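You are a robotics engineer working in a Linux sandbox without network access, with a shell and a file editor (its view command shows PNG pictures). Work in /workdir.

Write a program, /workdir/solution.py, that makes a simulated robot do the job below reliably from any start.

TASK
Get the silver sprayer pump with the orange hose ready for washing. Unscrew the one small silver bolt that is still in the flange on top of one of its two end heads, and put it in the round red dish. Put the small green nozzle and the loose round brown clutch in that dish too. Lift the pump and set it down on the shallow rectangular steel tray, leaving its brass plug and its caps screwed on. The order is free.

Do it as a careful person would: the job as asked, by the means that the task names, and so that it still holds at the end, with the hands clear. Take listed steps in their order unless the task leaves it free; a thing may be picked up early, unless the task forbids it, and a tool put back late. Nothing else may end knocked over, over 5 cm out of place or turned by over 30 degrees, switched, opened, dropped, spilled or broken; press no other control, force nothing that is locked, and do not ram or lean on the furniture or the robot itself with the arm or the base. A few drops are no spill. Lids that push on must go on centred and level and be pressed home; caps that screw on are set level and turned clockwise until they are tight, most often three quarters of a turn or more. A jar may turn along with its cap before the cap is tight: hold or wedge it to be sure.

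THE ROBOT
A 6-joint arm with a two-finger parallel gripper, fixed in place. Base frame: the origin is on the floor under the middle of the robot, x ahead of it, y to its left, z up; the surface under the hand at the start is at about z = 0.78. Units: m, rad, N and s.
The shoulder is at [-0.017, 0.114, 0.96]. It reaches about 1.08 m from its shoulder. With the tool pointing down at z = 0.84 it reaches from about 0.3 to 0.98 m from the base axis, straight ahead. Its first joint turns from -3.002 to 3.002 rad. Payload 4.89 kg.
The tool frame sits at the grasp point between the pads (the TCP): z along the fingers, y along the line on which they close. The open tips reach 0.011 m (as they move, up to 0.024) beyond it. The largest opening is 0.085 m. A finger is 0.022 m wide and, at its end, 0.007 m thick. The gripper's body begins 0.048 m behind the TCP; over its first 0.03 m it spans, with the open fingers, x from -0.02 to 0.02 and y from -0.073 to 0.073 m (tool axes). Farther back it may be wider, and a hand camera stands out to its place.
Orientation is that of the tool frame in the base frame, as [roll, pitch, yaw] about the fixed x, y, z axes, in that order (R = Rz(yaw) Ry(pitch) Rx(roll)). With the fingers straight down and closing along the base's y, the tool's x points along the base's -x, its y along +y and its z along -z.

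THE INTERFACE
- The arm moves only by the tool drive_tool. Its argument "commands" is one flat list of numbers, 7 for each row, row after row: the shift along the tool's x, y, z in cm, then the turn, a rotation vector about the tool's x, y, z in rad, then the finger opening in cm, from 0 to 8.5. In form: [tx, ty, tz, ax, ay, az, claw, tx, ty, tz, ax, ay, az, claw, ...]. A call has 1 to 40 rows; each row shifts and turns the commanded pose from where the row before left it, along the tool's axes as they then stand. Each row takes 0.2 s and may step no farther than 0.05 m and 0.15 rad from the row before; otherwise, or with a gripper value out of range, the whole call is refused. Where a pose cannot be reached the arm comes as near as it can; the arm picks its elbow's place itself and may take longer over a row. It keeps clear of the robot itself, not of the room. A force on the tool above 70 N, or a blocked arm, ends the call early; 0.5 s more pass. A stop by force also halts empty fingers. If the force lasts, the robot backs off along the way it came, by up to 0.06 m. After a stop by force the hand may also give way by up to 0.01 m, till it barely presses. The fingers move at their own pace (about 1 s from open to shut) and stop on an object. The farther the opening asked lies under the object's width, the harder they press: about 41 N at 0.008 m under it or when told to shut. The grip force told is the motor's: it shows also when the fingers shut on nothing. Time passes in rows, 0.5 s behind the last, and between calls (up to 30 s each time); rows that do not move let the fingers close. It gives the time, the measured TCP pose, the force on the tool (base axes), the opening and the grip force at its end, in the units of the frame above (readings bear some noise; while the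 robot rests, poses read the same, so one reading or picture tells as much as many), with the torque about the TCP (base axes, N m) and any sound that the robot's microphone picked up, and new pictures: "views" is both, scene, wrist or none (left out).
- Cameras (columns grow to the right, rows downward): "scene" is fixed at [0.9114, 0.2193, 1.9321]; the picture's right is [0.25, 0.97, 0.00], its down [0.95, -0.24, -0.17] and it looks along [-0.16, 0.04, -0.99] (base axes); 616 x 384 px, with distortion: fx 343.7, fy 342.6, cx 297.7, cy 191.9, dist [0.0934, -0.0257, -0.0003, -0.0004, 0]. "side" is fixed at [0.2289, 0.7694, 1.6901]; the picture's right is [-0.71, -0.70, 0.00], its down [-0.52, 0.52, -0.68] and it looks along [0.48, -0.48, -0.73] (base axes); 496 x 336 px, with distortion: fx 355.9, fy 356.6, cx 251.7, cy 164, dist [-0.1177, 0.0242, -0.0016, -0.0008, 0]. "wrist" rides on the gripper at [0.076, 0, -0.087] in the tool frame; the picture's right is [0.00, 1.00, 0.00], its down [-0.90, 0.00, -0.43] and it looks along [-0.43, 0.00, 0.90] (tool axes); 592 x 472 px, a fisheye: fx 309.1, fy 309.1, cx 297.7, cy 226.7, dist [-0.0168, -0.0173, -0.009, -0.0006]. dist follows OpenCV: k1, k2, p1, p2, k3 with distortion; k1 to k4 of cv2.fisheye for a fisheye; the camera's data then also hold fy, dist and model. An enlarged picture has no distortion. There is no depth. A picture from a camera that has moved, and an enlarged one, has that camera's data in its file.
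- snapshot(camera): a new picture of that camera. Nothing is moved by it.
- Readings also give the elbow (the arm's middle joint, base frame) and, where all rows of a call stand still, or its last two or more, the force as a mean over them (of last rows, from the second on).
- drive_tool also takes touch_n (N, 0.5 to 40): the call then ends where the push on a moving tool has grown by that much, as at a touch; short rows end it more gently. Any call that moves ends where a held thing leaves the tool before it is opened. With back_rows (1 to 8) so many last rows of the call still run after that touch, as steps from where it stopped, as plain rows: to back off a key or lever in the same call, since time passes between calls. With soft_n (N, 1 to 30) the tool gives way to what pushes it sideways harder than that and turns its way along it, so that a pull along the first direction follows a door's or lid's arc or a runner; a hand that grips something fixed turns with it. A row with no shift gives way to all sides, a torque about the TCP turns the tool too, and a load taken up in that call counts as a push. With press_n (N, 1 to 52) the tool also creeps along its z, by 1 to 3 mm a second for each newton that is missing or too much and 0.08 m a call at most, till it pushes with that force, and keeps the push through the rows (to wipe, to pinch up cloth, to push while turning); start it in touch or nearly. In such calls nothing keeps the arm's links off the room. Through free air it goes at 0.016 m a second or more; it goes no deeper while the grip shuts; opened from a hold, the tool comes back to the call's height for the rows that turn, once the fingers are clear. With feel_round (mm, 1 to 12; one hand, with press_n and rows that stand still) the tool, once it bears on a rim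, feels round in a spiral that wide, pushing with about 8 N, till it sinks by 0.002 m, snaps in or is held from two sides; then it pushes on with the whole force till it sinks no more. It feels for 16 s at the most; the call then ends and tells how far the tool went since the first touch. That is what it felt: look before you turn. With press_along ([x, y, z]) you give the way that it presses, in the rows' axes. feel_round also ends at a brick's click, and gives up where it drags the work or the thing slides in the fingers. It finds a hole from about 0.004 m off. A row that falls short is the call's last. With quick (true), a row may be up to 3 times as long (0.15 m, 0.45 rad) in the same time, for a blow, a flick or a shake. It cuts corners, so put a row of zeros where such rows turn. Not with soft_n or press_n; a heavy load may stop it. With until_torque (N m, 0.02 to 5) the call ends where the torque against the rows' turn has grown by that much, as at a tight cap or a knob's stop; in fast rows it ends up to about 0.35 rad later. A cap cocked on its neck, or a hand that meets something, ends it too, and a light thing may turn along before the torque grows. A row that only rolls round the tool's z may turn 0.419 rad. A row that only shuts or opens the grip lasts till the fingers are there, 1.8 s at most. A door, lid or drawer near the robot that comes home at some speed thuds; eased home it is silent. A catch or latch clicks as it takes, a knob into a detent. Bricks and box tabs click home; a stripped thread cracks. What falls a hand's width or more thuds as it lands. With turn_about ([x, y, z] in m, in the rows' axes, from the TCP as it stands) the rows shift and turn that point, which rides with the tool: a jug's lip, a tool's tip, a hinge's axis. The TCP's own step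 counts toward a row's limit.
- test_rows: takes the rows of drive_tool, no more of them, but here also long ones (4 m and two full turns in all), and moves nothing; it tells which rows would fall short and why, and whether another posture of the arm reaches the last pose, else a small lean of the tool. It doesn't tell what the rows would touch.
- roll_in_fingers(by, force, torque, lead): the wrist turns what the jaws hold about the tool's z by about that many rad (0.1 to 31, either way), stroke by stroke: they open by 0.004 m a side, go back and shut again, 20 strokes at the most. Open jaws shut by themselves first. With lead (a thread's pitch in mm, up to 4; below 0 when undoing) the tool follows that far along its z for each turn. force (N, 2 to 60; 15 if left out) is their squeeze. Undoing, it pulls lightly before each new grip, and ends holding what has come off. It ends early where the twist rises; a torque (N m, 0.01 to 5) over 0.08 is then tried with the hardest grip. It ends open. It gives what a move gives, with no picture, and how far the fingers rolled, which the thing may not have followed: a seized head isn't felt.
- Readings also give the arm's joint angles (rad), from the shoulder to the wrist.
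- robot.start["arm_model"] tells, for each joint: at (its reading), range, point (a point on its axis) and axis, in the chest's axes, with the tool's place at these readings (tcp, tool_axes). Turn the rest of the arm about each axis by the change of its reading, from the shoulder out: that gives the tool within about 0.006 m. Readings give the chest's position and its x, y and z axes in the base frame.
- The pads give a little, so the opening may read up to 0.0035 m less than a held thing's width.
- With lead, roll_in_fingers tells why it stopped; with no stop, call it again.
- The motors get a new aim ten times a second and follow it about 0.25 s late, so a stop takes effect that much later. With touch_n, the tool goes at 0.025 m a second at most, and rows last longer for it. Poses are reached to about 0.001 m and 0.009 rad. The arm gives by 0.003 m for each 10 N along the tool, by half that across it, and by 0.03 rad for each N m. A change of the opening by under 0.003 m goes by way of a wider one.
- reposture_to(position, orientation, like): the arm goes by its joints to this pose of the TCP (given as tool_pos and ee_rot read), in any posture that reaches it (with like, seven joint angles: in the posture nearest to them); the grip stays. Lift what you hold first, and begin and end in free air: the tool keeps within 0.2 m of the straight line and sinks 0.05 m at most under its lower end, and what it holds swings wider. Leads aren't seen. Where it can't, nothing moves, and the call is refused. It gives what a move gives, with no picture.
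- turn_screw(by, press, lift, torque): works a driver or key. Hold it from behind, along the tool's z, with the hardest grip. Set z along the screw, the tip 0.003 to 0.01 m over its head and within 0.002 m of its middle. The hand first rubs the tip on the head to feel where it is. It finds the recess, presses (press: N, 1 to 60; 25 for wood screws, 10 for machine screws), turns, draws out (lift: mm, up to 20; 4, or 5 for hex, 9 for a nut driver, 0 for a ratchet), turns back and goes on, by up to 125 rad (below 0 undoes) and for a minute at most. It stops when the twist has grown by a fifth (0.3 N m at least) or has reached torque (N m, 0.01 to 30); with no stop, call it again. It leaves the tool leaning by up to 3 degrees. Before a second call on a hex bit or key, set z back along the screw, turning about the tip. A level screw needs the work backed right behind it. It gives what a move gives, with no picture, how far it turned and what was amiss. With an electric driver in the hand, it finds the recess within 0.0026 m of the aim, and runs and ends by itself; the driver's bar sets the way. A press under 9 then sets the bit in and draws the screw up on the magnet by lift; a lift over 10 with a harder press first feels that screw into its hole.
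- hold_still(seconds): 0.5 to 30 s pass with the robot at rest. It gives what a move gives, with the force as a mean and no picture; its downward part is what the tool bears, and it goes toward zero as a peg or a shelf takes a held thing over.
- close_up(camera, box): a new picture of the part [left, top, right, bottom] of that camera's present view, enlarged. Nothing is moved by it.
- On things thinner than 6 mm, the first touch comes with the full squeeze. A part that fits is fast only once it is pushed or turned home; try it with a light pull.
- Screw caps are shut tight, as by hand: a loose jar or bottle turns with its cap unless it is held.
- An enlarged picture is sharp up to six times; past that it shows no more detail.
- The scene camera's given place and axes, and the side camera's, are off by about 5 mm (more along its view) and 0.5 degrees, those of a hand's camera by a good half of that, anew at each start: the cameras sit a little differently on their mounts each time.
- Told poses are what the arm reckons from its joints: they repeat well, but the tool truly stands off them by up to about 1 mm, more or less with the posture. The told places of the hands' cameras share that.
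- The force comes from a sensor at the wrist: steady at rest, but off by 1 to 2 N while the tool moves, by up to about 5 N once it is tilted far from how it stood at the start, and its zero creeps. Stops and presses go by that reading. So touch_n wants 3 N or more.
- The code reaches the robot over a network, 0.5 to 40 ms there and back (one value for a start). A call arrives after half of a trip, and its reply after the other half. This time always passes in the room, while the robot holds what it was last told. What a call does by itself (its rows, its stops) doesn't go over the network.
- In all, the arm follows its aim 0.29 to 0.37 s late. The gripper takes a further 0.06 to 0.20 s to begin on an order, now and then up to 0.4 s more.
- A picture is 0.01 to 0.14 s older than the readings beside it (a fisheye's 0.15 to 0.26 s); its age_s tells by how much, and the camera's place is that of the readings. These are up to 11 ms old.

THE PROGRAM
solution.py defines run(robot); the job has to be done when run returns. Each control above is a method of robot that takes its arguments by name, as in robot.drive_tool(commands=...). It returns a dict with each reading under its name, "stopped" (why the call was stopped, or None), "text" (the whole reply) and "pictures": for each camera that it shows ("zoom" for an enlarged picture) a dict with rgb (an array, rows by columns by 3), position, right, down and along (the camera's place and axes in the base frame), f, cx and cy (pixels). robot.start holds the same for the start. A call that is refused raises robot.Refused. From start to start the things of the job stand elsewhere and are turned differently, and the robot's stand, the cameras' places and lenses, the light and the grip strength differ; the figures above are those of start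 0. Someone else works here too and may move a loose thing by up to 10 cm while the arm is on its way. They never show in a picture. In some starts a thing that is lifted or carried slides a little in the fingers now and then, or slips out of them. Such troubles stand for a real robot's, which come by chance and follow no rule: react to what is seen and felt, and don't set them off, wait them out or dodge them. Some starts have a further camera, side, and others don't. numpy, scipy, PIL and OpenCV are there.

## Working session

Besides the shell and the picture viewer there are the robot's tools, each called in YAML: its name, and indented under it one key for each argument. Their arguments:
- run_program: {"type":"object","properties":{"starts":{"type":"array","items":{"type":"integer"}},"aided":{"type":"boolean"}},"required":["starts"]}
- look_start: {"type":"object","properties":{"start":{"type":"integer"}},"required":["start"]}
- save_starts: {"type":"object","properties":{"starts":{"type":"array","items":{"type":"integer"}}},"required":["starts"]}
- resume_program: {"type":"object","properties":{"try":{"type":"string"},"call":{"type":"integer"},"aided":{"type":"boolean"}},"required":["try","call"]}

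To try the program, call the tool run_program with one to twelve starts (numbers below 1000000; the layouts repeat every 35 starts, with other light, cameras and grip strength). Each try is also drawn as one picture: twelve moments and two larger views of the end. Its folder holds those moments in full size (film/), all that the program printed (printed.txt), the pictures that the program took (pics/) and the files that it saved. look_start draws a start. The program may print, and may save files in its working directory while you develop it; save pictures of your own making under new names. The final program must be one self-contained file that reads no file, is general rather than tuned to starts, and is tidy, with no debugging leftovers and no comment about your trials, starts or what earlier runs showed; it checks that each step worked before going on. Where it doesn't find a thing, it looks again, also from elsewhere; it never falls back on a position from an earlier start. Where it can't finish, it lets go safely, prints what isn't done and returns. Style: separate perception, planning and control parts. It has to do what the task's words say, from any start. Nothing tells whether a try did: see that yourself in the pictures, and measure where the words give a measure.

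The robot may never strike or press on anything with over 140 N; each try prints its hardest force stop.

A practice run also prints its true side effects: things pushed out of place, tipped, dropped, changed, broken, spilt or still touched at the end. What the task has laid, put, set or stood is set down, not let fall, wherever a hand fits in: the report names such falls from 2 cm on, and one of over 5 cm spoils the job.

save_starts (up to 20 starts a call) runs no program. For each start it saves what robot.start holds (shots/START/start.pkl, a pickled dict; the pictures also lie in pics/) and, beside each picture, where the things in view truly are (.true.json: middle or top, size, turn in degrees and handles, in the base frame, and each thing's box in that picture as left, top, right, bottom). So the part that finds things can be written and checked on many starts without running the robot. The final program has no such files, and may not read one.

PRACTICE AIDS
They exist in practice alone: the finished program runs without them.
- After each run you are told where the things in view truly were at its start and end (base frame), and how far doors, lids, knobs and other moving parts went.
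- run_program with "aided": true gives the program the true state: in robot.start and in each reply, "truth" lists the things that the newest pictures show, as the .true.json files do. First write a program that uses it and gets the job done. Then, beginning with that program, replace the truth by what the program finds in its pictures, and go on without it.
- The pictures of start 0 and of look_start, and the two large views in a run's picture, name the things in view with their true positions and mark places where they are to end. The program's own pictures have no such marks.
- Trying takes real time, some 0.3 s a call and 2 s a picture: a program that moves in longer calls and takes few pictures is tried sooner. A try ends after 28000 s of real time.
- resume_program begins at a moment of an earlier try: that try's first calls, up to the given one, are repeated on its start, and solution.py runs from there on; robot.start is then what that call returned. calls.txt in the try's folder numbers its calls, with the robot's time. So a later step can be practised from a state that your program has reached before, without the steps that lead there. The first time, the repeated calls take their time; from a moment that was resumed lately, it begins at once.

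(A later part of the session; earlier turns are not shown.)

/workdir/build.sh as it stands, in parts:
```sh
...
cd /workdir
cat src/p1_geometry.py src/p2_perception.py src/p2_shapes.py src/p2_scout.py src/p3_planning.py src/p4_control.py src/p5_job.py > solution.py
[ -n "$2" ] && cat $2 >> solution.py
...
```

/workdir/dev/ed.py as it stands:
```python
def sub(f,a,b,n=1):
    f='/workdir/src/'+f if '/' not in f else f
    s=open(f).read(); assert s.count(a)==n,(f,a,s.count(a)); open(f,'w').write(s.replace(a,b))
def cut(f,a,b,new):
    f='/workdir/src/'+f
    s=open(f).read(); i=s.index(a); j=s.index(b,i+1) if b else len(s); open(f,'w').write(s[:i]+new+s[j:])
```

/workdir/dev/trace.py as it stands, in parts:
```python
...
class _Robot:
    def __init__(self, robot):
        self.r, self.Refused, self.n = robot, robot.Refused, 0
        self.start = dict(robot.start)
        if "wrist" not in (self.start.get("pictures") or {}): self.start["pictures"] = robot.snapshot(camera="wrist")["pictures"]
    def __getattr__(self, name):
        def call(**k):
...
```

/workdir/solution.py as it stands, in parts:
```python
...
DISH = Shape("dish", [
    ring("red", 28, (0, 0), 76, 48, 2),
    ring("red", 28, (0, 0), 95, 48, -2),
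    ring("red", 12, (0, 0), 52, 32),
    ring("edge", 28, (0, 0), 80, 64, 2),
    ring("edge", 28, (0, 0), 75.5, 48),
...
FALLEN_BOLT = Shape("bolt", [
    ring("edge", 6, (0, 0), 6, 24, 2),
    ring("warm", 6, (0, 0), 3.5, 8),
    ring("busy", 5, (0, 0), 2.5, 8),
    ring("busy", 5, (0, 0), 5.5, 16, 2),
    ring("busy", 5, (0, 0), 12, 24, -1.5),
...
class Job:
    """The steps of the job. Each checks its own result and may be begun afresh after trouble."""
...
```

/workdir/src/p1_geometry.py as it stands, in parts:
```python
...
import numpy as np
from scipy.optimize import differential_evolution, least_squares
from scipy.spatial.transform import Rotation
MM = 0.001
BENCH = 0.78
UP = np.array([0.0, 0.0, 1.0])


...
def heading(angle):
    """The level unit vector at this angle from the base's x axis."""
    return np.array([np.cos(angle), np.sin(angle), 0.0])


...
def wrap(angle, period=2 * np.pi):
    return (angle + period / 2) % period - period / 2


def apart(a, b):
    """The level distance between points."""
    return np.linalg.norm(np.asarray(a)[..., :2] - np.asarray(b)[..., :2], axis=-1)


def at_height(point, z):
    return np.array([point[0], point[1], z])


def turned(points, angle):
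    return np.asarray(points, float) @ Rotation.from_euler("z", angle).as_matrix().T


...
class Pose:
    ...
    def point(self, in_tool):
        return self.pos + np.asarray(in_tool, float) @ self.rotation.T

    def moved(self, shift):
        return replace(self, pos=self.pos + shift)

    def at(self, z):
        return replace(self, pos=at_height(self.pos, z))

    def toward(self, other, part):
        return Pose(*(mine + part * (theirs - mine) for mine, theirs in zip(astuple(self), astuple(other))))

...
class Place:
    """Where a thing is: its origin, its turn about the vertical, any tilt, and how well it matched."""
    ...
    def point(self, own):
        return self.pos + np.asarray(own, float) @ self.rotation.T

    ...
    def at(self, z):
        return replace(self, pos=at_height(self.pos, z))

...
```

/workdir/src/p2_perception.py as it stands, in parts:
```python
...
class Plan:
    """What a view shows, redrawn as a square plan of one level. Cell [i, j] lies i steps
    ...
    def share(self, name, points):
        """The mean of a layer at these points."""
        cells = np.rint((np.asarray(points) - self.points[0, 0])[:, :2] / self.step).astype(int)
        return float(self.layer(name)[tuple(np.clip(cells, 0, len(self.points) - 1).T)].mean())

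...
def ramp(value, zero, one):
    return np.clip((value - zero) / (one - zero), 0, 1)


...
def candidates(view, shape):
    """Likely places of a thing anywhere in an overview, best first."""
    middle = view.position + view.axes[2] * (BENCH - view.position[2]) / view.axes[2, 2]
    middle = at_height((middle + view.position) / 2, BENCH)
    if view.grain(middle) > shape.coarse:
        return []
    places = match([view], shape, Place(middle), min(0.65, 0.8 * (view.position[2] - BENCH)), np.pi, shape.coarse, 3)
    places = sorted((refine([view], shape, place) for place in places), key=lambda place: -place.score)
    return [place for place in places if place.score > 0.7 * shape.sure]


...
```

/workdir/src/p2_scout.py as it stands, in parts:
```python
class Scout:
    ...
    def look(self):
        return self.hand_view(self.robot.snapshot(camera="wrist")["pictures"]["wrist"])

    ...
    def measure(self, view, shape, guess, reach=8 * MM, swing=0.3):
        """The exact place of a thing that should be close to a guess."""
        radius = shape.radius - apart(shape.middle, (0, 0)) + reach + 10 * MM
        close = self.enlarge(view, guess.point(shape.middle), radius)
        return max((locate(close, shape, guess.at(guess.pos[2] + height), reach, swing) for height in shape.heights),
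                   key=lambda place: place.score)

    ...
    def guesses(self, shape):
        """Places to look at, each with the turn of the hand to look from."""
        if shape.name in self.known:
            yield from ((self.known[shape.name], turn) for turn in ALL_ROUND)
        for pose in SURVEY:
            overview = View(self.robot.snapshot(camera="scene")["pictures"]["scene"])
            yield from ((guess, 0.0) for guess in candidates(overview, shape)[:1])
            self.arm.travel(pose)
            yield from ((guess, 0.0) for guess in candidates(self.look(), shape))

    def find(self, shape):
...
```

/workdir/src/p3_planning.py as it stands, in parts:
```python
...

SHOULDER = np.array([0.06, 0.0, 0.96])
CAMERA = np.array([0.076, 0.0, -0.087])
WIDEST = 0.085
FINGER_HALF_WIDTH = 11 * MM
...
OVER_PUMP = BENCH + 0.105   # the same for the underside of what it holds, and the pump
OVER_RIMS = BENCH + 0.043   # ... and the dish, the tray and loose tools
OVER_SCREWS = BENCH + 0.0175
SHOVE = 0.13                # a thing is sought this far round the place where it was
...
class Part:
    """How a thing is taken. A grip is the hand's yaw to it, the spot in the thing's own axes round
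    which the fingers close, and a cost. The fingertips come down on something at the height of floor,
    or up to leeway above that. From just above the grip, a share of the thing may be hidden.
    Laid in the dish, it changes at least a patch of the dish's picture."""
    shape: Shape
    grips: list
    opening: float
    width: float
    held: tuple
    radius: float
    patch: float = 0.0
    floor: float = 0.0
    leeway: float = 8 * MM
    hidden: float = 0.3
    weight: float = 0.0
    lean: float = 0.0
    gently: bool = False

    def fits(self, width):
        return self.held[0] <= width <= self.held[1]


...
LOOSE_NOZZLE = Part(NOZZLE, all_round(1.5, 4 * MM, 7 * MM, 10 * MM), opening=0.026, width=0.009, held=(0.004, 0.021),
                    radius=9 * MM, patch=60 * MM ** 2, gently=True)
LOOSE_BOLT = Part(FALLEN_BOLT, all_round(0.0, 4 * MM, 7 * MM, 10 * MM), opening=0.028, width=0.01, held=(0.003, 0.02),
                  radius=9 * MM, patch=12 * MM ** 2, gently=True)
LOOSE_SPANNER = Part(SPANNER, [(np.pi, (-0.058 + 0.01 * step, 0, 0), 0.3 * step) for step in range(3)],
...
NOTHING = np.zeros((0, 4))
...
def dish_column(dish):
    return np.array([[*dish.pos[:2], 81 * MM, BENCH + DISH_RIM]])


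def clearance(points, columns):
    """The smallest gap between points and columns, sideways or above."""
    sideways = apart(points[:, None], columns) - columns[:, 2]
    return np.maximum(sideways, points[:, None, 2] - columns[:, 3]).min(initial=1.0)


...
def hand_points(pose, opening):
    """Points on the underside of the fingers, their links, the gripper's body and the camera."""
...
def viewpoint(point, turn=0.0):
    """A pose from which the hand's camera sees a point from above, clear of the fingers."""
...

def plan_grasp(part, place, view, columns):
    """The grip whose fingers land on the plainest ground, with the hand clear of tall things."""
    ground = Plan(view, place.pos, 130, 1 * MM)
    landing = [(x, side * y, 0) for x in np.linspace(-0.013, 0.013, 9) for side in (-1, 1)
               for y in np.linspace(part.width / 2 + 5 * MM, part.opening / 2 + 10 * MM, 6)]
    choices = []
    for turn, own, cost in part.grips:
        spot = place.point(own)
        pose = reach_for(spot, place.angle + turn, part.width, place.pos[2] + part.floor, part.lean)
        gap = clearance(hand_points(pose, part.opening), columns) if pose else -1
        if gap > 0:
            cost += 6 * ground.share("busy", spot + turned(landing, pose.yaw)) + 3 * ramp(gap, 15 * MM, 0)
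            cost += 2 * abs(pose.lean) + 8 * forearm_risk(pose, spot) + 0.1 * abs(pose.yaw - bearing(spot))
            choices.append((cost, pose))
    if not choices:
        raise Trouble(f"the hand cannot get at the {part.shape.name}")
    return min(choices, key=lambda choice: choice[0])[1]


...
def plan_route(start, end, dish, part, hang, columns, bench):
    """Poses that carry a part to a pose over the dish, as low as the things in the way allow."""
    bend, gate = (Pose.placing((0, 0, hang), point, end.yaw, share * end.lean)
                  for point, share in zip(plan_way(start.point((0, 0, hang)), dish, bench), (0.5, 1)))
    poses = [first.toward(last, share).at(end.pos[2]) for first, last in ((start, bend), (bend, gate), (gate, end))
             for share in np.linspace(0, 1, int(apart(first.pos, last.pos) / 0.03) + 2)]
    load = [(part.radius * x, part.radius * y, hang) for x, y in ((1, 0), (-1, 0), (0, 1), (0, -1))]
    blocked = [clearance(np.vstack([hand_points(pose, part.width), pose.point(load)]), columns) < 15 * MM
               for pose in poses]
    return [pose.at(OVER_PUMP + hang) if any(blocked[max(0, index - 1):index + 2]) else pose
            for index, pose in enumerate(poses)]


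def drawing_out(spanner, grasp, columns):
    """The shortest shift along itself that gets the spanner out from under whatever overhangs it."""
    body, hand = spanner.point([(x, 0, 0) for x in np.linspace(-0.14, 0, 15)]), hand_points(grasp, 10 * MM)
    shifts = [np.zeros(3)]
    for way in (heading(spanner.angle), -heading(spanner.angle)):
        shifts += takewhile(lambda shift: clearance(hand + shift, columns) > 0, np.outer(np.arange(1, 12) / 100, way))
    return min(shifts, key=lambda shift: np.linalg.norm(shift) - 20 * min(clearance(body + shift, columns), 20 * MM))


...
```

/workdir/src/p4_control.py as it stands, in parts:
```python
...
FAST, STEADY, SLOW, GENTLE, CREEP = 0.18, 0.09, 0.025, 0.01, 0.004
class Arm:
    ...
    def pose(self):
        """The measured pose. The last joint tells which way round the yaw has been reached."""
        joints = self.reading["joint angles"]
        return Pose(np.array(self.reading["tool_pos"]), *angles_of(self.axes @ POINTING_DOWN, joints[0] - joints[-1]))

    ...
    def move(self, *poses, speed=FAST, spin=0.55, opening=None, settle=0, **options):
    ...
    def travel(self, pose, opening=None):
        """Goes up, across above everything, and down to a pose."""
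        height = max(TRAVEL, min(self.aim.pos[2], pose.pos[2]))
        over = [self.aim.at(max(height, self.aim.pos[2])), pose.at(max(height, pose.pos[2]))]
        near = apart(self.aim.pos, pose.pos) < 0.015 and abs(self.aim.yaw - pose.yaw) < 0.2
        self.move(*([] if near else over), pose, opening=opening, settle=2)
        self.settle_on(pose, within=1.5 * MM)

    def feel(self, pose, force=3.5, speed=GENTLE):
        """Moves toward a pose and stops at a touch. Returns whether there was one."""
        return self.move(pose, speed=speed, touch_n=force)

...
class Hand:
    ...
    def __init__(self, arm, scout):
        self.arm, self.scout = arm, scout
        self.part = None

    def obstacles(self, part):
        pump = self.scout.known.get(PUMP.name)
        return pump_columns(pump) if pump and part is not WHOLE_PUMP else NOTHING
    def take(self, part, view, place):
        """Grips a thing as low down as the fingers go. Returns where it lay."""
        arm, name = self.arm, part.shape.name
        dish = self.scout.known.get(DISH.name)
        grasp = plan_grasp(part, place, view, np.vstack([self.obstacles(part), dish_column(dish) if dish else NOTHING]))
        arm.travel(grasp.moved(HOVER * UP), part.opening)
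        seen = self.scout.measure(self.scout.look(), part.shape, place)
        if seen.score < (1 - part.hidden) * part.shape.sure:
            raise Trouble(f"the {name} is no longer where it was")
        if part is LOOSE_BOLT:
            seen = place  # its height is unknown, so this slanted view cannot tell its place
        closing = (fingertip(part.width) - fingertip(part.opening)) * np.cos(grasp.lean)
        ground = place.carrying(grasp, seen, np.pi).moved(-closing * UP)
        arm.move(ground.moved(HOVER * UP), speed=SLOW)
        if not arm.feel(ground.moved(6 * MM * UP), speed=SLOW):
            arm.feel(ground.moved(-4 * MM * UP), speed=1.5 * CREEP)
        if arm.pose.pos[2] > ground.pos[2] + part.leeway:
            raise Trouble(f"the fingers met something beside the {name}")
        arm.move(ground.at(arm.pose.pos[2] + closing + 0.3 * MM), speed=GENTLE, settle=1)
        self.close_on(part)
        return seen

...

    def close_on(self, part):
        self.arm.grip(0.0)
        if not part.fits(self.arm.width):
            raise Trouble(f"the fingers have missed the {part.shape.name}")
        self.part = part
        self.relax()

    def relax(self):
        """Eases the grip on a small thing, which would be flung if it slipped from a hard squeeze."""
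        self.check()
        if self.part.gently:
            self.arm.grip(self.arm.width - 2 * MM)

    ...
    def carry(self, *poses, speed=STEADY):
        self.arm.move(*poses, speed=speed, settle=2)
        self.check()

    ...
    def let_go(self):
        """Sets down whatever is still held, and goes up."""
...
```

View /workdir/v/a.png

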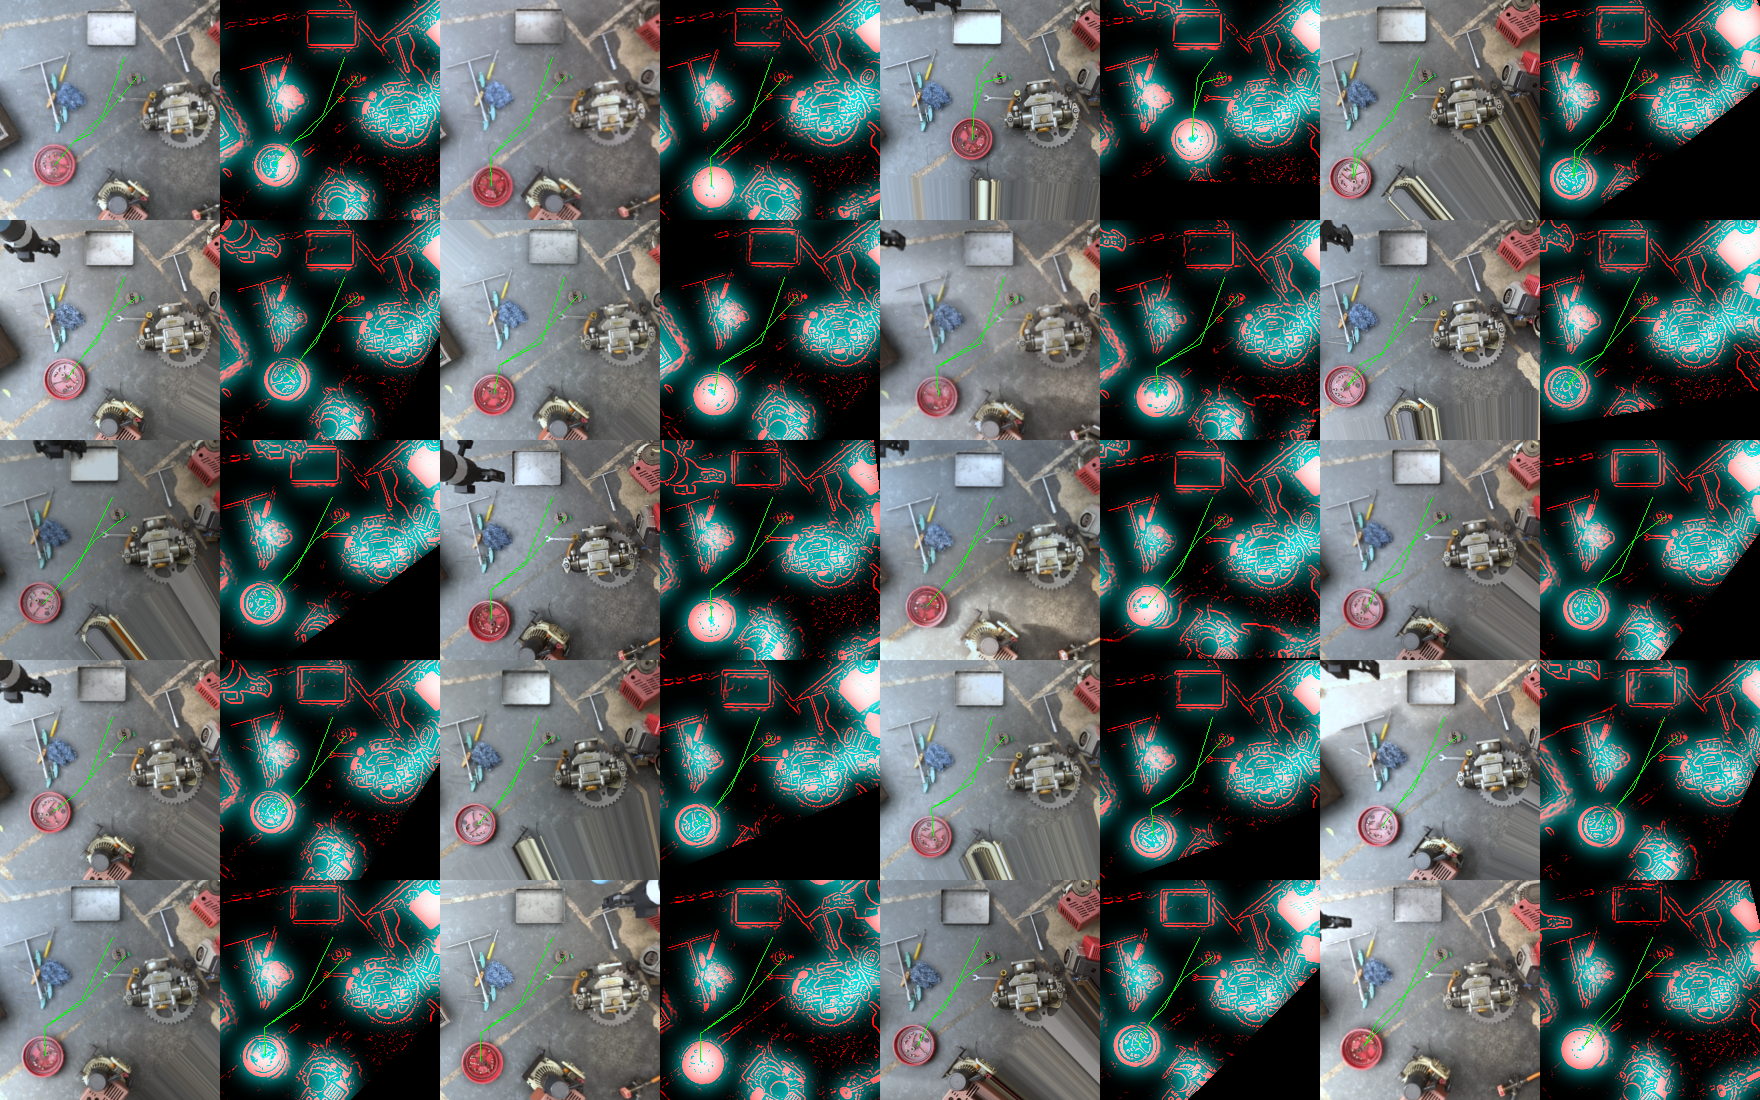

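```bash
cd /workdir && python3 - <<'E'
exec(open('/workdir/dev/ed.py').read())
sub('p2_scout.py','''            yield from ((guess, 0.0) for guess in candidates(overview, shape)[:1])
            self.arm.travel(pose)
            yield from ((guess, 0.0) for guess in candidates(self.look(), shape))
''','''            yield from ((guess, 0.0) for guess in candidates(overview, shape)[:1])
            self.arm.travel(pose)
            yield from ((guess, 0.0) for guess in candidates(self.look(), shape))
''')
sub('p2_perception.py','''    return [place for place in places if place.score > 0.7 * shape.sure]''','''    return [place for place in places if place.score > 0.7 * shape.sure and 0.3 < apart(place.pos, SHOULDER) < 1.2]''')
sub('p2_perception.py','"""Likely places of a thing anywhere in an overview, best first."""','"""Likely places of a thing within the arm\'s reach in an overview, best first."""')
sub('p3_planning.py','''SHOULDER = np.array([0.06, 0.0, 0.96])
''','')
sub('p1_geometry.py','''UP = np.array([0.0, 0.0, 1.0])
''','''SHOULDER = np.array([0.06, 0.0, 0.96])
UP = np.array([0.0, 0.0, 1.0])
''')
sub('p3_planning.py','''def plan_grasp(part, place, view, columns):
    """The grip whose fingers land on the plainest ground, with the hand clear of tall things."""''','''def likeness(pose, other):
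    """From 0 to 1: how nearly two grips put the fingers in the same places."""
    return ramp(apart(pose.pos, other.pos), 40 * MM, 0) * ramp(abs(wrap(pose.yaw - other.yaw, np.pi)), 0.9, 0.2)


def plan_grasp(part, place, view, columns, failed=()):
    """The grip whose fingers land on the plainest ground, with the hand clear of tall things,
    and which is unlike those that have failed."""''')
sub('p3_planning.py','''ground.share("busy", spot + turned(landing, pose.yaw)) + 3 * ramp(gap, 15 * MM, 0)
''','''ground.share("clutter", spot + turned(landing, pose.yaw)) + 3 * ramp(gap, 15 * MM, 0)
            cost += sum(likeness(pose, other) for other in failed)
''')
sub('p4_control.py','''        self.part = None

    def obstacles''','''        self.part = None
        self.failed_grips = []

    def obstacles''')
sub('p4_control.py','''        dish = self.scout.known.get(DISH.name)
        grasp = plan_grasp(part, place, view, np.vstack([self.obstacles(part), dish_column(dish) if dish else NOTHING]))
''','''        dish = self.scout.known.get(DISH.name)
        columns = np.vstack([self.obstacles(part), dish_column(dish) if dish else NOTHING])
        grasp = plan_grasp(part, place, view, columns, self.failed_grips)
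        leeway = part.leeway + min(2 * MM * len(self.failed_grips), 6 * MM)
        self.failed_grips.append(grasp)
''')
sub('p4_control.py','ground.pos[2] + part.leeway:','ground.pos[2] + leeway:')
sub('p4_control.py','''        self.part = part
        self.relax()''','''        self.part, self.failed_grips = part, []
        self.relax()''')
E
sed -i 's/^SHOULDER = .*//' /dev/null
cat > dev/x11.py <<'E'


def run(robot):
    job = Job(robot); arm, scout, hand = job.arm, job.scout, job.hand
    scout.known[DISH.name] = Place(np.array([1.017, 0.012, BENCH]))
    dish, floor = scout.dish()
    def truth():
        return [(t["name"], t["centre"], t.get("yaw")) for t in robot.snapshot(camera="wrist")["truth"] if t["name"] in ("head bolt", "steel pin", "3 mm T-handle hex key", "4 mm T-handle hex key") and t["centre"][0] < 0.93]
    guess = Place(np.array([0.827, 0.04, BENCH]))
    for k in range(8):
        arm.travel(viewpoint(guess.pos), WIDEST); view = scout.look()
        T = truth(); print(T)
        guess = Place(at_height([t for t in T if t[0] == "head bolt"][0][1], BENCH))
        place = scout.measure(view, FALLEN_BOLT, guess)
        try:
            hand.take(LOOSE_BOLT, view, place)
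            print("held", arm.width, arm.pose.pos, np.degrees(arm.pose.yaw)); hand.carry(arm.aim.moved(0.02 * UP)); print(truth()); break
        except Trouble as e:
            print(e, np.round(arm.pose.pos * 1000), round(np.degrees(arm.pose.yaw))); hand.let_go()
E
./build.sh dev dev/x11.py; python3 - <<'E'
s=open('/workdir/solution.py').read()
s=s.replace('''        if "wrist" not in (self.start.get("pictures") or {}): self.start["pictures"] = robot.snapshot(camera="wrist")["pictures"]
''','''        self.start["pictures"] = dict(self.start.get("pictures") or {})
        for c in ("wrist", "scene"):
            if c not in self.start["pictures"]: self.start["pictures"].update(robot.snapshot(camera=c)["pictures"])
''')
open('/workdir/solution.py','w').write(s)
t=open('/workdir/dev/trace.py').read()
t=t.replace('''        if "wrist" not in (self.start.get("pictures") or {}): self.start["pictures"] = robot.snapshot(camera="wrist")["pictures"]
''','''        self.start["pictures"] = dict(self.start.get("pictures") or {})
        for c in ("wrist", "scene"):
            if c not in self.start["pictures"]: self.start["pictures"].update(robot.snapshot(camera=c)["pictures"])
''')
open('/workdir/dev/trace.py','w').write(t)
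E
sed -n 275,279p runs/050_start89/calls.txt
```

```text
275 620.3 s drive_tool
276 622.2 s drive_tool
277 623.5 s drive_tool
278 625.5 s drive_tool
279 626.6 s drive_toolsed: couldn't edit /dev/null: not a regular file
```

resume_program:
  try: "050_start89"
  call: 277
  aided: true

```text
start 89: the program ran to its end; ended at 761 s after 111 calls; force stops 1, the hardest at 70 N; side effects: none; picture: runs/051_start89/film.png
truly, at the start (base frame, m): green nozzle middle [0.644, 0.36, 0.784], turned -158.0 degrees; red tank lid middle [1.018, 0.012, 0.794], turned -2.0 degrees; sprayer pump middle [0.77, 0.475, 0.825], turned -82.0 degrees; steel parts tray middle [0.45, 0.23, 0.791], turned -90.0 degrees; loose clutch middle [0.646, 0.32, 0.785], turned -90.0 degrees; short T-spanner middle [0.544, 0.51, 0.786], turned 18.0 degrees; clutch drum middle [0.693, 0.464, 0.825], turned to 0.0 degrees (shut 0.0, open 360.0); 10 mm spanner middle [0.729, 0.332, 0.783], turned -92.0 degrees; grease cup middle [0.775, 0.381, 0.833], turned 98.0 degrees; small screwdriver middle [0.595, 0.049, 0.786], turned 162.0 degrees; head bolt middle [0.843, 0.363, 0.853], turned -82.0 degrees; drain plug middle [0.822, 0.482, 0.865], turned -82.0 degrees; blue rag middle [0.72, 0.067, 0.793]; clutch rotor middle [0.661, 0.635, 0.846], turned to 0.0 degrees (shut 0.0, open 360.0); grease cup middle [0.749, 0.567, 0.833], turned 98.0 degrees; clutch rotor middle [0.425, 0.675, 0.84], turned to -0.0 degrees (shut 0.0, open 360.0)
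truly, at the end (base frame, m): green nozzle middle [0.969, 0.008, 0.792], turned -178.0 degrees; red tank lid middle [1.018, 0.012, 0.794], turned -2.0 degrees; right head's rear bolt hole middle [0.572, 0.287, 0.851], turned 0.0 degrees; sprayer pump middle [0.451, 0.23, 0.827], turned 0.0 degrees; steel parts tray middle [0.45, 0.229, 0.791], turned -90.0 degrees; loose clutch middle [1.012, 0.014, 0.797], turned -109.0 degrees; head bolt middle [0.826, 0.04, 0.788], turned -10.0 degrees; steel pin middle [0.801, 0.033, 0.788], turned -173.0 degrees; 3 mm T-handle hex key middle [0.822, -0.031, 0.787], turned -98.0 degrees; 4 mm T-handle hex key middle [0.793, -0.01, 0.785], turned -86.0 degrees; blue rag middle [0.72, 0.067, 0.793]; 3 mm T-handle hex key middle [0.714, -0.048, 0.787], turned -117.0 degrees; teal screwdriver middle [0.906, -0.227, 0.943], turned -57.0 degrees; stubby screw middle [0.971, 0.016, 0.788], turned -123.0 degrees; yellow screwdriver middle [0.888, -0.24, 0.943], turned -59.0 degrees; head bolt middle [0.979, -0.004, 0.789], turned -19.0 degrees
truly, parts that move: clutch drum turns from 0 (shut) to 360 (open) degrees: 0 at the start, -0.2 to 0 on the way, -0.2 at the end; clutch rotor turns from 0 (shut) to 360 (open) degrees: 0 at the start, 0 to 0 on the way, 0 at the end; clutch rotor turns from 0 (shut) to 360 (open) degrees: -0 at the start, -0 to -0 on the way, -0 at the end; clutch rotor turns from 0 (shut) to 360 (open) degrees: 0 at the start, 0 to 0 on the way, -0 at the end; primer bulb slides from 0 (shut) to 6 (open) mm: -0 at the start, -0 to -0 on the way, -0 at the end
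key', [0.822, -0.03, 0.787], -98.0), ('steel pin', [0.8, 0.033, 0.789], -174.0), ('4 mm T-handle hex key', [0.794, -0.009, 0.785], -86.0), ('3 mm T-handle hex key', [0.714, -0.048, 0.787], -117.0)]
the fingers met something beside the bolt [824.  41. 829.] -10
[('head bolt', [0.827, 0.039, 0.789], -6.0), ('3 mm T-handle hex key', [0.822, -0.03, 0.787], -98.0), ('steel pin', [0.8, 0.033, 0.789], -174.0), ('4 mm T-handle hex key', [0.794, -0.009, 0.785], -86.0), ('3 mm T-handle hex key', [0.714, -0.048, 0.787], -117.0)]
the fingers met something beside the bolt [824.  43. 817.] 80
[('head bolt', [0.827, 0.039, 0.789], -6.0), ('3 mm T-handle hex key', [0.822, -0.03, 0.787], -98.0), ('steel pin', [0.8, 0.033, 0.789], -174.0), ('4 mm T-handle hex key', [0.794, -0.009, 0.785], -86.0), ('3 mm T-handle hex key', [0.714, -0.048, 0.787], -117.0)]
the fingers met something beside the bolt [824.  41. 817.] -60
[('head bolt', [0.827, 0.039, 0.789], -6.0), ('3 mm T-handle hex key', [0.822, -0.03, 0.787], -98.0), ('steel pin', [0.8, 0.033, 0.789], -174.0), ('4 mm T-handle hex key', [0.794, -0.009, 0.785], -86.0), ('3 mm T-handle hex key', [0.714, -0.048, 0.787], -117.0)]
the fingers have missed the bolt [827.  44. 818.] 40
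[('head bolt', [0.826, 0.04, 0.788], -10.0), ('3 mm T-handle hex key', [0.822, -0.03, 0.787], -98.0), ('steel pin', [0.8, 0.033, 0.789], -173.0), ('4 mm T-handle hex key', [0.794, -0.009, 0.785], -86.0), ('3 mm T-handle hex key', [0.714, -0.048, 0.787], -117.0)]
the fingers have missed the bolt [824.  43. 818.] -60
[('head bolt', [0.826, 0.04, 0.788], -10.0), ('3 mm T-handle hex key', [0.822, -0.031, 0.787], -98.0), ('steel pin', [0.801, 0.033, 0.788], -173.0), ('4 mm T-handle hex key', [0.793, -0.01, 0.785], -86.0), ('3 mm T-handle hex key', [0.714, -0.048, 0.787], -117.0)]
the fingers have missed the bolt [827.  46. 818.] 30
[('head bolt', [0.826, 0.04, 0.788], -10.0), ('3 mm T-handle hex key', [0.822, -0.031, 0.787], -98.0), ('steel pin', [0.801, 0.033, 0.788], -173.0), ('4 mm T-handle hex key', [0.793, -0.01, 0.785], -86.0), ('3 mm T-handle hex key', [0.714, -0.048, 0.787], -117.0)]
the fingers have missed the bolt [823.  44. 818.] -10
[('head bolt', [0.826, 0.04, 0.788], -10.0), ('3 mm T-handle hex key', [0.822, -0.031, 0.787], -98.0), ('steel pin', [0.801, 0.033, 0.788], -173.0), ('4 mm T-handle hex key', [0.793, -0.01, 0.785], -86.0), ('3 mm T-handle hex key', [0.714, -0.048, 0.787], -117.0)]
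the fingers have missed the bolt [825.  47. 818.] 70
```

```bash
cd /workdir && cat > dev/bs.py <<'E'
import re,sys,glob
for f in sorted(sum((glob.glob('runs/%s_*/log.txt'%r) for r in sys.argv[1:]),[])):
    L=open(f).read().split('\n'); cur=None; out=[]
    for i,l in enumerate(L):
        m=re.search(r'> (lay_in_dish|unscrew)\s+(\w+)?',l)
        if m: cur=(m.group(1),m.group(2),float(l.split()[0]))
        m=re.search(r'! (lay_in_dish|unscrew) Slipped',l)
        if m and (m.group(1)=='unscrew' or cur[1]=='bolt'):
            p=next(re.search(r'-> (\[.*?\])',x).group(1) for x in L[i::-1] if '. #' in x)
            land=next((re.search(r'P\((.*?) 780',x).group(1) for x in L[i:] if 'find_fallen ->' in x),'-')
            out.append('%s %s +%.1fs -> %s'%(m.group(1)[:3],p,float(l.split()[0])-cur[2],land))
    if out: print(f.split('/')[1],' | '.join(out))
E
python3 dev/bs.py 02[0-9] 03[0-9] 040 041 050 | cut -c1-260
```

```text
029_start20 lay [1036.9   23.7  863.9] +7.5s -> -
031_start28 uns [845.2 315.8 897. ] +290.9s -> - | uns [848.4 314.9 892.1] +22.8s -> -
034_start28 lay [730.1 152.3 862.2] +6.5s -> 792.8 234.8
035_start41 uns [571.6 338.  893.4] +240.4s -> -
035_start42 lay [935.6 -56.6 863.6] +8.6s -> -
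035_start56 lay [912.6 -10.3 863.7] +10.7s -> 850.1 -53.3
041_start71 lay [1051.4   92.1  863.9] +11.4s -> -
050_start84 lay [978.2  23.5 863.7] +9.2s -> -
050_start87 lay [868.7  61.7 863.1] +7.5s -> 902.0 -25.2
050_start88 lay [969.9  27.3 862.8] +9.2s -> -
050_start89 lay [825.3  79.2 864. ] +6.9s -> 827.3 44.9
050_start90 lay [811.   86.4 864.4] +6.7s -> 793.5 107.0
```

```bash
cd /workdir && python3 - <<'E'
exec(open('/workdir/dev/ed.py').read())
sub('p4_control.py','''        leeway = part.leeway + min(2 * MM * len(self.failed_grips), 6 * MM)
''','')
sub('p4_control.py','ground.pos[2] + leeway:','ground.pos[2] + part.leeway:')
cut('p3_planning.py','    poses = [first.toward','def drawing_out','''    poses = [first.toward(last, share).at(OVER_SCREWS + hang) for first, last in pairwise((start, bend, gate, end))
             for share in np.linspace(0, 1, int(apart(first.pos, last.pos) / 0.03) + 2)]

    def height(pose):
        load = pose.point([(part.radius * x, part.radius * y, hang) for x, y in ((1, 0), (-1, 0), (0, 1), (0, -1))])
        if clearance(np.vstack([hand_points(pose, part.width), load]), columns) < 15 * MM:
            return OVER_PUMP + hang
        crowded = bench.share("near clutter", load) > 0.2 or apart(load, dish.pos).min() < 0.09
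        return end.pos[2] if crowded else pose.pos[2]

    return [pose.at(z) for pose, z in zip(poses, maximum_filter1d([height(pose) for pose in poses], 3))]


def plan_drag(part, place, view, columns):
    """A pose of the shut fingers on a small thing, and the shift that takes it to the plainest ground."""
    ground = Plan(view, place.pos, 60, 1 * MM)
    lane = [(x, y, 0) for x in np.linspace(0.01, 0.05, 9) for y in np.linspace(-0.015, 0.015, 7)]
    way = min(np.radians(range(0, 360, 15)), key=lambda way: ground.share("clutter", place.pos + turned(lane, way)))
    fingertips = replace(part, grips=[(0, (0, 0, 0), 0.0), (np.pi, (0, 0, 0), 0.0)], opening=0.0, width=0.0)
    return plan_grasp(fingertips, replace(place, angle=way), view, columns), 22 * MM * heading(way)


''')
sub('p1_geometry.py','from scipy.optimize','from scipy.ndimage import maximum_filter1d\nfrom scipy.optimize')
sub('p3_planning.py','OVER_SCREWS = BENCH + 0.0175','OVER_SCREWS = BENCH + 0.0175  # ... and what lies flat')
sub('p4_control.py','''    def close_on(self, part):
''','''    def drag(self, part, view, place):
        """Draws a small thing that lies too close to others into the open, under the shut fingertips."""
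        onto, shift = plan_drag(part, place, view, self.obstacles(part))
        self.arm.travel(onto.moved(0.03 * UP), 0.0)
        if self.arm.feel(onto):
            self.arm.move(self.arm.aim.moved(shift), speed=GENTLE, press_n=3)
        self.arm.move(self.arm.aim.moved(0.03 * UP), speed=SLOW)

    def close_on(self, part):
''')
s=open('/workdir/dev/x11.py').read()
s=s.replace('''        try:
''','''        try:
            if k % 2 == 0:
                hand.drag(LOOSE_BOLT, view, place); print("dragged from", np.round(place.pos*1000), "to", np.round(arm.pose.pos * 1000)); hand.failed_grips = []; continue
''').replace('print(T)','print([t[1:] for t in T])').replace('print(truth()); break','print([t[1:] for t in truth()]); break')
open('/workdir/dev/x11.py','w').write(s)
E
./build.sh dev dev/x11.py
```

```text
(no output)
```

resume_program:
  try: "050_start89"
  call: 277
  aided: true

```text
start 89: the program ran to its end; ended at 689 s after 49 calls; force stops 0; side effects: head bolt is still touched; picture: runs/052_start89/film.png
truly, at the start (base frame, m): green nozzle middle [0.644, 0.36, 0.784], turned -158.0 degrees; red tank lid middle [1.018, 0.012, 0.794], turned -2.0 degrees; sprayer pump middle [0.77, 0.475, 0.825], turned -82.0 degrees; steel parts tray middle [0.45, 0.23, 0.791], turned -90.0 degrees; loose clutch middle [0.646, 0.32, 0.785], turned -90.0 degrees; short T-spanner middle [0.544, 0.51, 0.786], turned 18.0 degrees; clutch drum middle [0.693, 0.464, 0.825], turned to 0.0 degrees (shut 0.0, open 360.0); 10 mm spanner middle [0.729, 0.332, 0.783], turned -92.0 degrees; grease cup middle [0.775, 0.381, 0.833], turned 98.0 degrees; small screwdriver middle [0.595, 0.049, 0.786], turned 162.0 degrees; head bolt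 middle [0.843, 0.363, 0.853], turned -82.0 degrees; drain plug middle [0.822, 0.482, 0.865], turned -82.0 degrees; blue rag middle [0.72, 0.067, 0.793]; clutch rotor middle [0.661, 0.635, 0.846], turned to 0.0 degrees (shut 0.0, open 360.0); grease cup middle [0.749, 0.567, 0.833], turned 98.0 degrees; clutch rotor middle [0.425, 0.675, 0.84], turned to -0.0 degrees (shut 0.0, open 360.0)
truly, at the end (base frame, m): green nozzle middle [0.969, 0.008, 0.792], turned -178.0 degrees; red tank lid middle [1.018, 0.012, 0.794], turned -2.0 degrees; sprayer pump middle [0.451, 0.23, 0.827], turned 0.0 degrees; steel parts tray middle [0.45, 0.229, 0.791], turned -90.0 degrees; loose clutch middle [1.012, 0.014, 0.797], turned -109.0 degrees; head bolt middle [0.852, 0.056, 0.804], turned -20.0 degrees; 3 mm T-handle hex key middle [0.822, -0.031, 0.787], turned -98.0 degrees; steel pin middle [0.8, 0.033, 0.789], turned -173.0 degrees; 4 mm T-handle hex key middle [0.795, -0.009, 0.785], turned -83.0 degrees; stubby screw middle [0.971, 0.016, 0.788], turned -123.0 degrees; blue rag middle [0.72, 0.067, 0.793]; 3 mm T-handle hex key middle [0.714, -0.048, 0.787], turned -117.0 degrees; long socket screw middle [0.989, 0.019, 0.788], turned -124.0 degrees; 14 mm hexagon screw middle [0.993, 0.043, 0.788], turned 41.0 degrees; head bolt middle [0.979, -0.004, 0.789], turned -19.0 degrees; 20 mm hexagon screw middle [1.005, 0.045, 0.788], turned -112.0 degrees
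truly, parts that move: clutch drum turns from 0 (shut) to 360 (open) degrees: 0 at the start, 0 to 0 on the way, 0 at the end; clutch rotor turns from 0 (shut) to 360 (open) degrees: 0 at the start, 0 to 0 on the way, 0 at the end; clutch rotor turns from 0 (shut) to 360 (open) degrees: -0 at the start, -0 to -0 on the way, -0 at the end
[([0.827, 0.039, 0.789], -6.0), ([0.822, -0.03, 0.787], -98.0), ([0.8, 0.033, 0.789], -174.0), ([0.794, -0.009, 0.785], -86.0), ([0.714, -0.048, 0.787], -117.0)]
dragged from [824.  42. 780.] to [835.  60. 843.]
[([0.822, -0.031, 0.787], -98.0), ([0.8, 0.033, 0.789], -174.0), ([0.837, 0.055, 0.784], -7.0), ([0.795, -0.009, 0.785], -83.0), ([0.714, -0.048, 0.787], -117.0)]
the fingers met something beside the bolt [833.  48. 817.] 40
[([0.837, 0.055, 0.784], -7.0), ([0.822, -0.031, 0.787], -98.0), ([0.8, 0.033, 0.789], -173.0), ([0.795, -0.009, 0.785], -83.0), ([0.714, -0.048, 0.787], -117.0)]
dragged from [832.  58. 780.] to [854.  58. 843.]
[([0.856, 0.053, 0.784], -7.0), ([0.822, -0.031, 0.787], -98.0), ([0.8, 0.033, 0.789], -173.0), ([0.795, -0.009, 0.785], -83.0), ([0.714, -0.048, 0.787], -117.0)]
held 0.0116 [0.9 0.1 0.8] 69.99210333488193
[([0.852, 0.056, 0.804], -20.0), ([0.822, -0.031, 0.787], -98.0), ([0.8, 0.033, 0.789], -173.0), ([0.795, -0.009, 0.785], -83.0), ([0.714, -0.048, 0.787], -117.0)]
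```

```bash
cd /workdir && python3 - <<'E'
exec(open('/workdir/dev/ed.py').read())
sub('p4_control.py','''        if arm.pose.pos[2] > ground.pos[2] + part.leeway:
''','''        if arm.pose.pos[2] > ground.pos[2] + part.leeway:
            if part.small and len(self.failed_grips) > 1:
                self.drag(name, *plan_drag(part, place, view, columns))
''')
cut('p4_control.py','    def drag(self','    def close_on','''    def drag(self, name, onto, shift):
        """Draws a small thing that lies too close to others into the open, under the shut fingertips."""
        arm = self.arm
        arm.move(arm.aim.moved(0.03 * UP), speed=STEADY)
        arm.travel(onto.moved(0.03 * UP), 0.0)
        if arm.feel(onto):
            arm.move(arm.aim.moved(shift), speed=GENTLE, press_n=3)
        self.scout.known[name] = Place(arm.pose.pos).at(BENCH)

''')
sub('p3_planning.py','''    gently: bool = False
''','''    gently: bool = False
    small: bool = False
''')
sub('p3_planning.py','patch=60 * MM ** 2, gently=True)','patch=60 * MM ** 2, gently=True, small=True)')
sub('p3_planning.py','patch=12 * MM ** 2, gently=True)','patch=12 * MM ** 2, gently=True, small=True)')
E
./build.sh dev && cp -r src src_053 && sed -n '/    def release/,/def let_go/p' src/p4_control.py
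```

```text
    def release(self):
        """Opens the fingers just enough, notes where the thing is, and draws them out."""
        arm = self.arm
        if self.part:
            self.scout.known[self.part.shape.name] = Place(arm.pose.point((0, 0, 0.02))).at(BENCH)
        self.part = None
        arm.grip(min(max(arm.width + 8 * MM, arm.opening), WIDEST))
        arm.move(arm.aim.moved(0.03 * UP), speed=SLOW)

    def let_go(self):
```

```bash
cd /workdir && ls && wc -l src/*.py solution.py && cat build.sh
```

```text
__pycache__
build.sh
dev
pics
runs
shots
solution.py
src
src_031
src_035
src_039
src_045
src_050
src_053
start0
v
   141 src/p1_geometry.py
   313 src/p2_perception.py
   164 src/p2_scout.py
   122 src/p2_shapes.py
   357 src/p3_planning.py
   247 src/p4_control.py
   363 src/p5_job.py
  1783 solution.py
  3490 total
#!/bin/bash
# build.sh [dev] [extra]
cd /workdir
cat src/p1_geometry.py src/p2_perception.py src/p2_shapes.py src/p2_scout.py src/p3_planning.py src/p4_control.py src/p5_job.py > solution.py
[ -n "$2" ] && cat $2 >> solution.py
[ "$1" = dev ] && cat dev/trace.py >> solution.py
python3 -m py_compile solution.py && python3 -m pyflakes solution.py 2>/dev/null; true
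```

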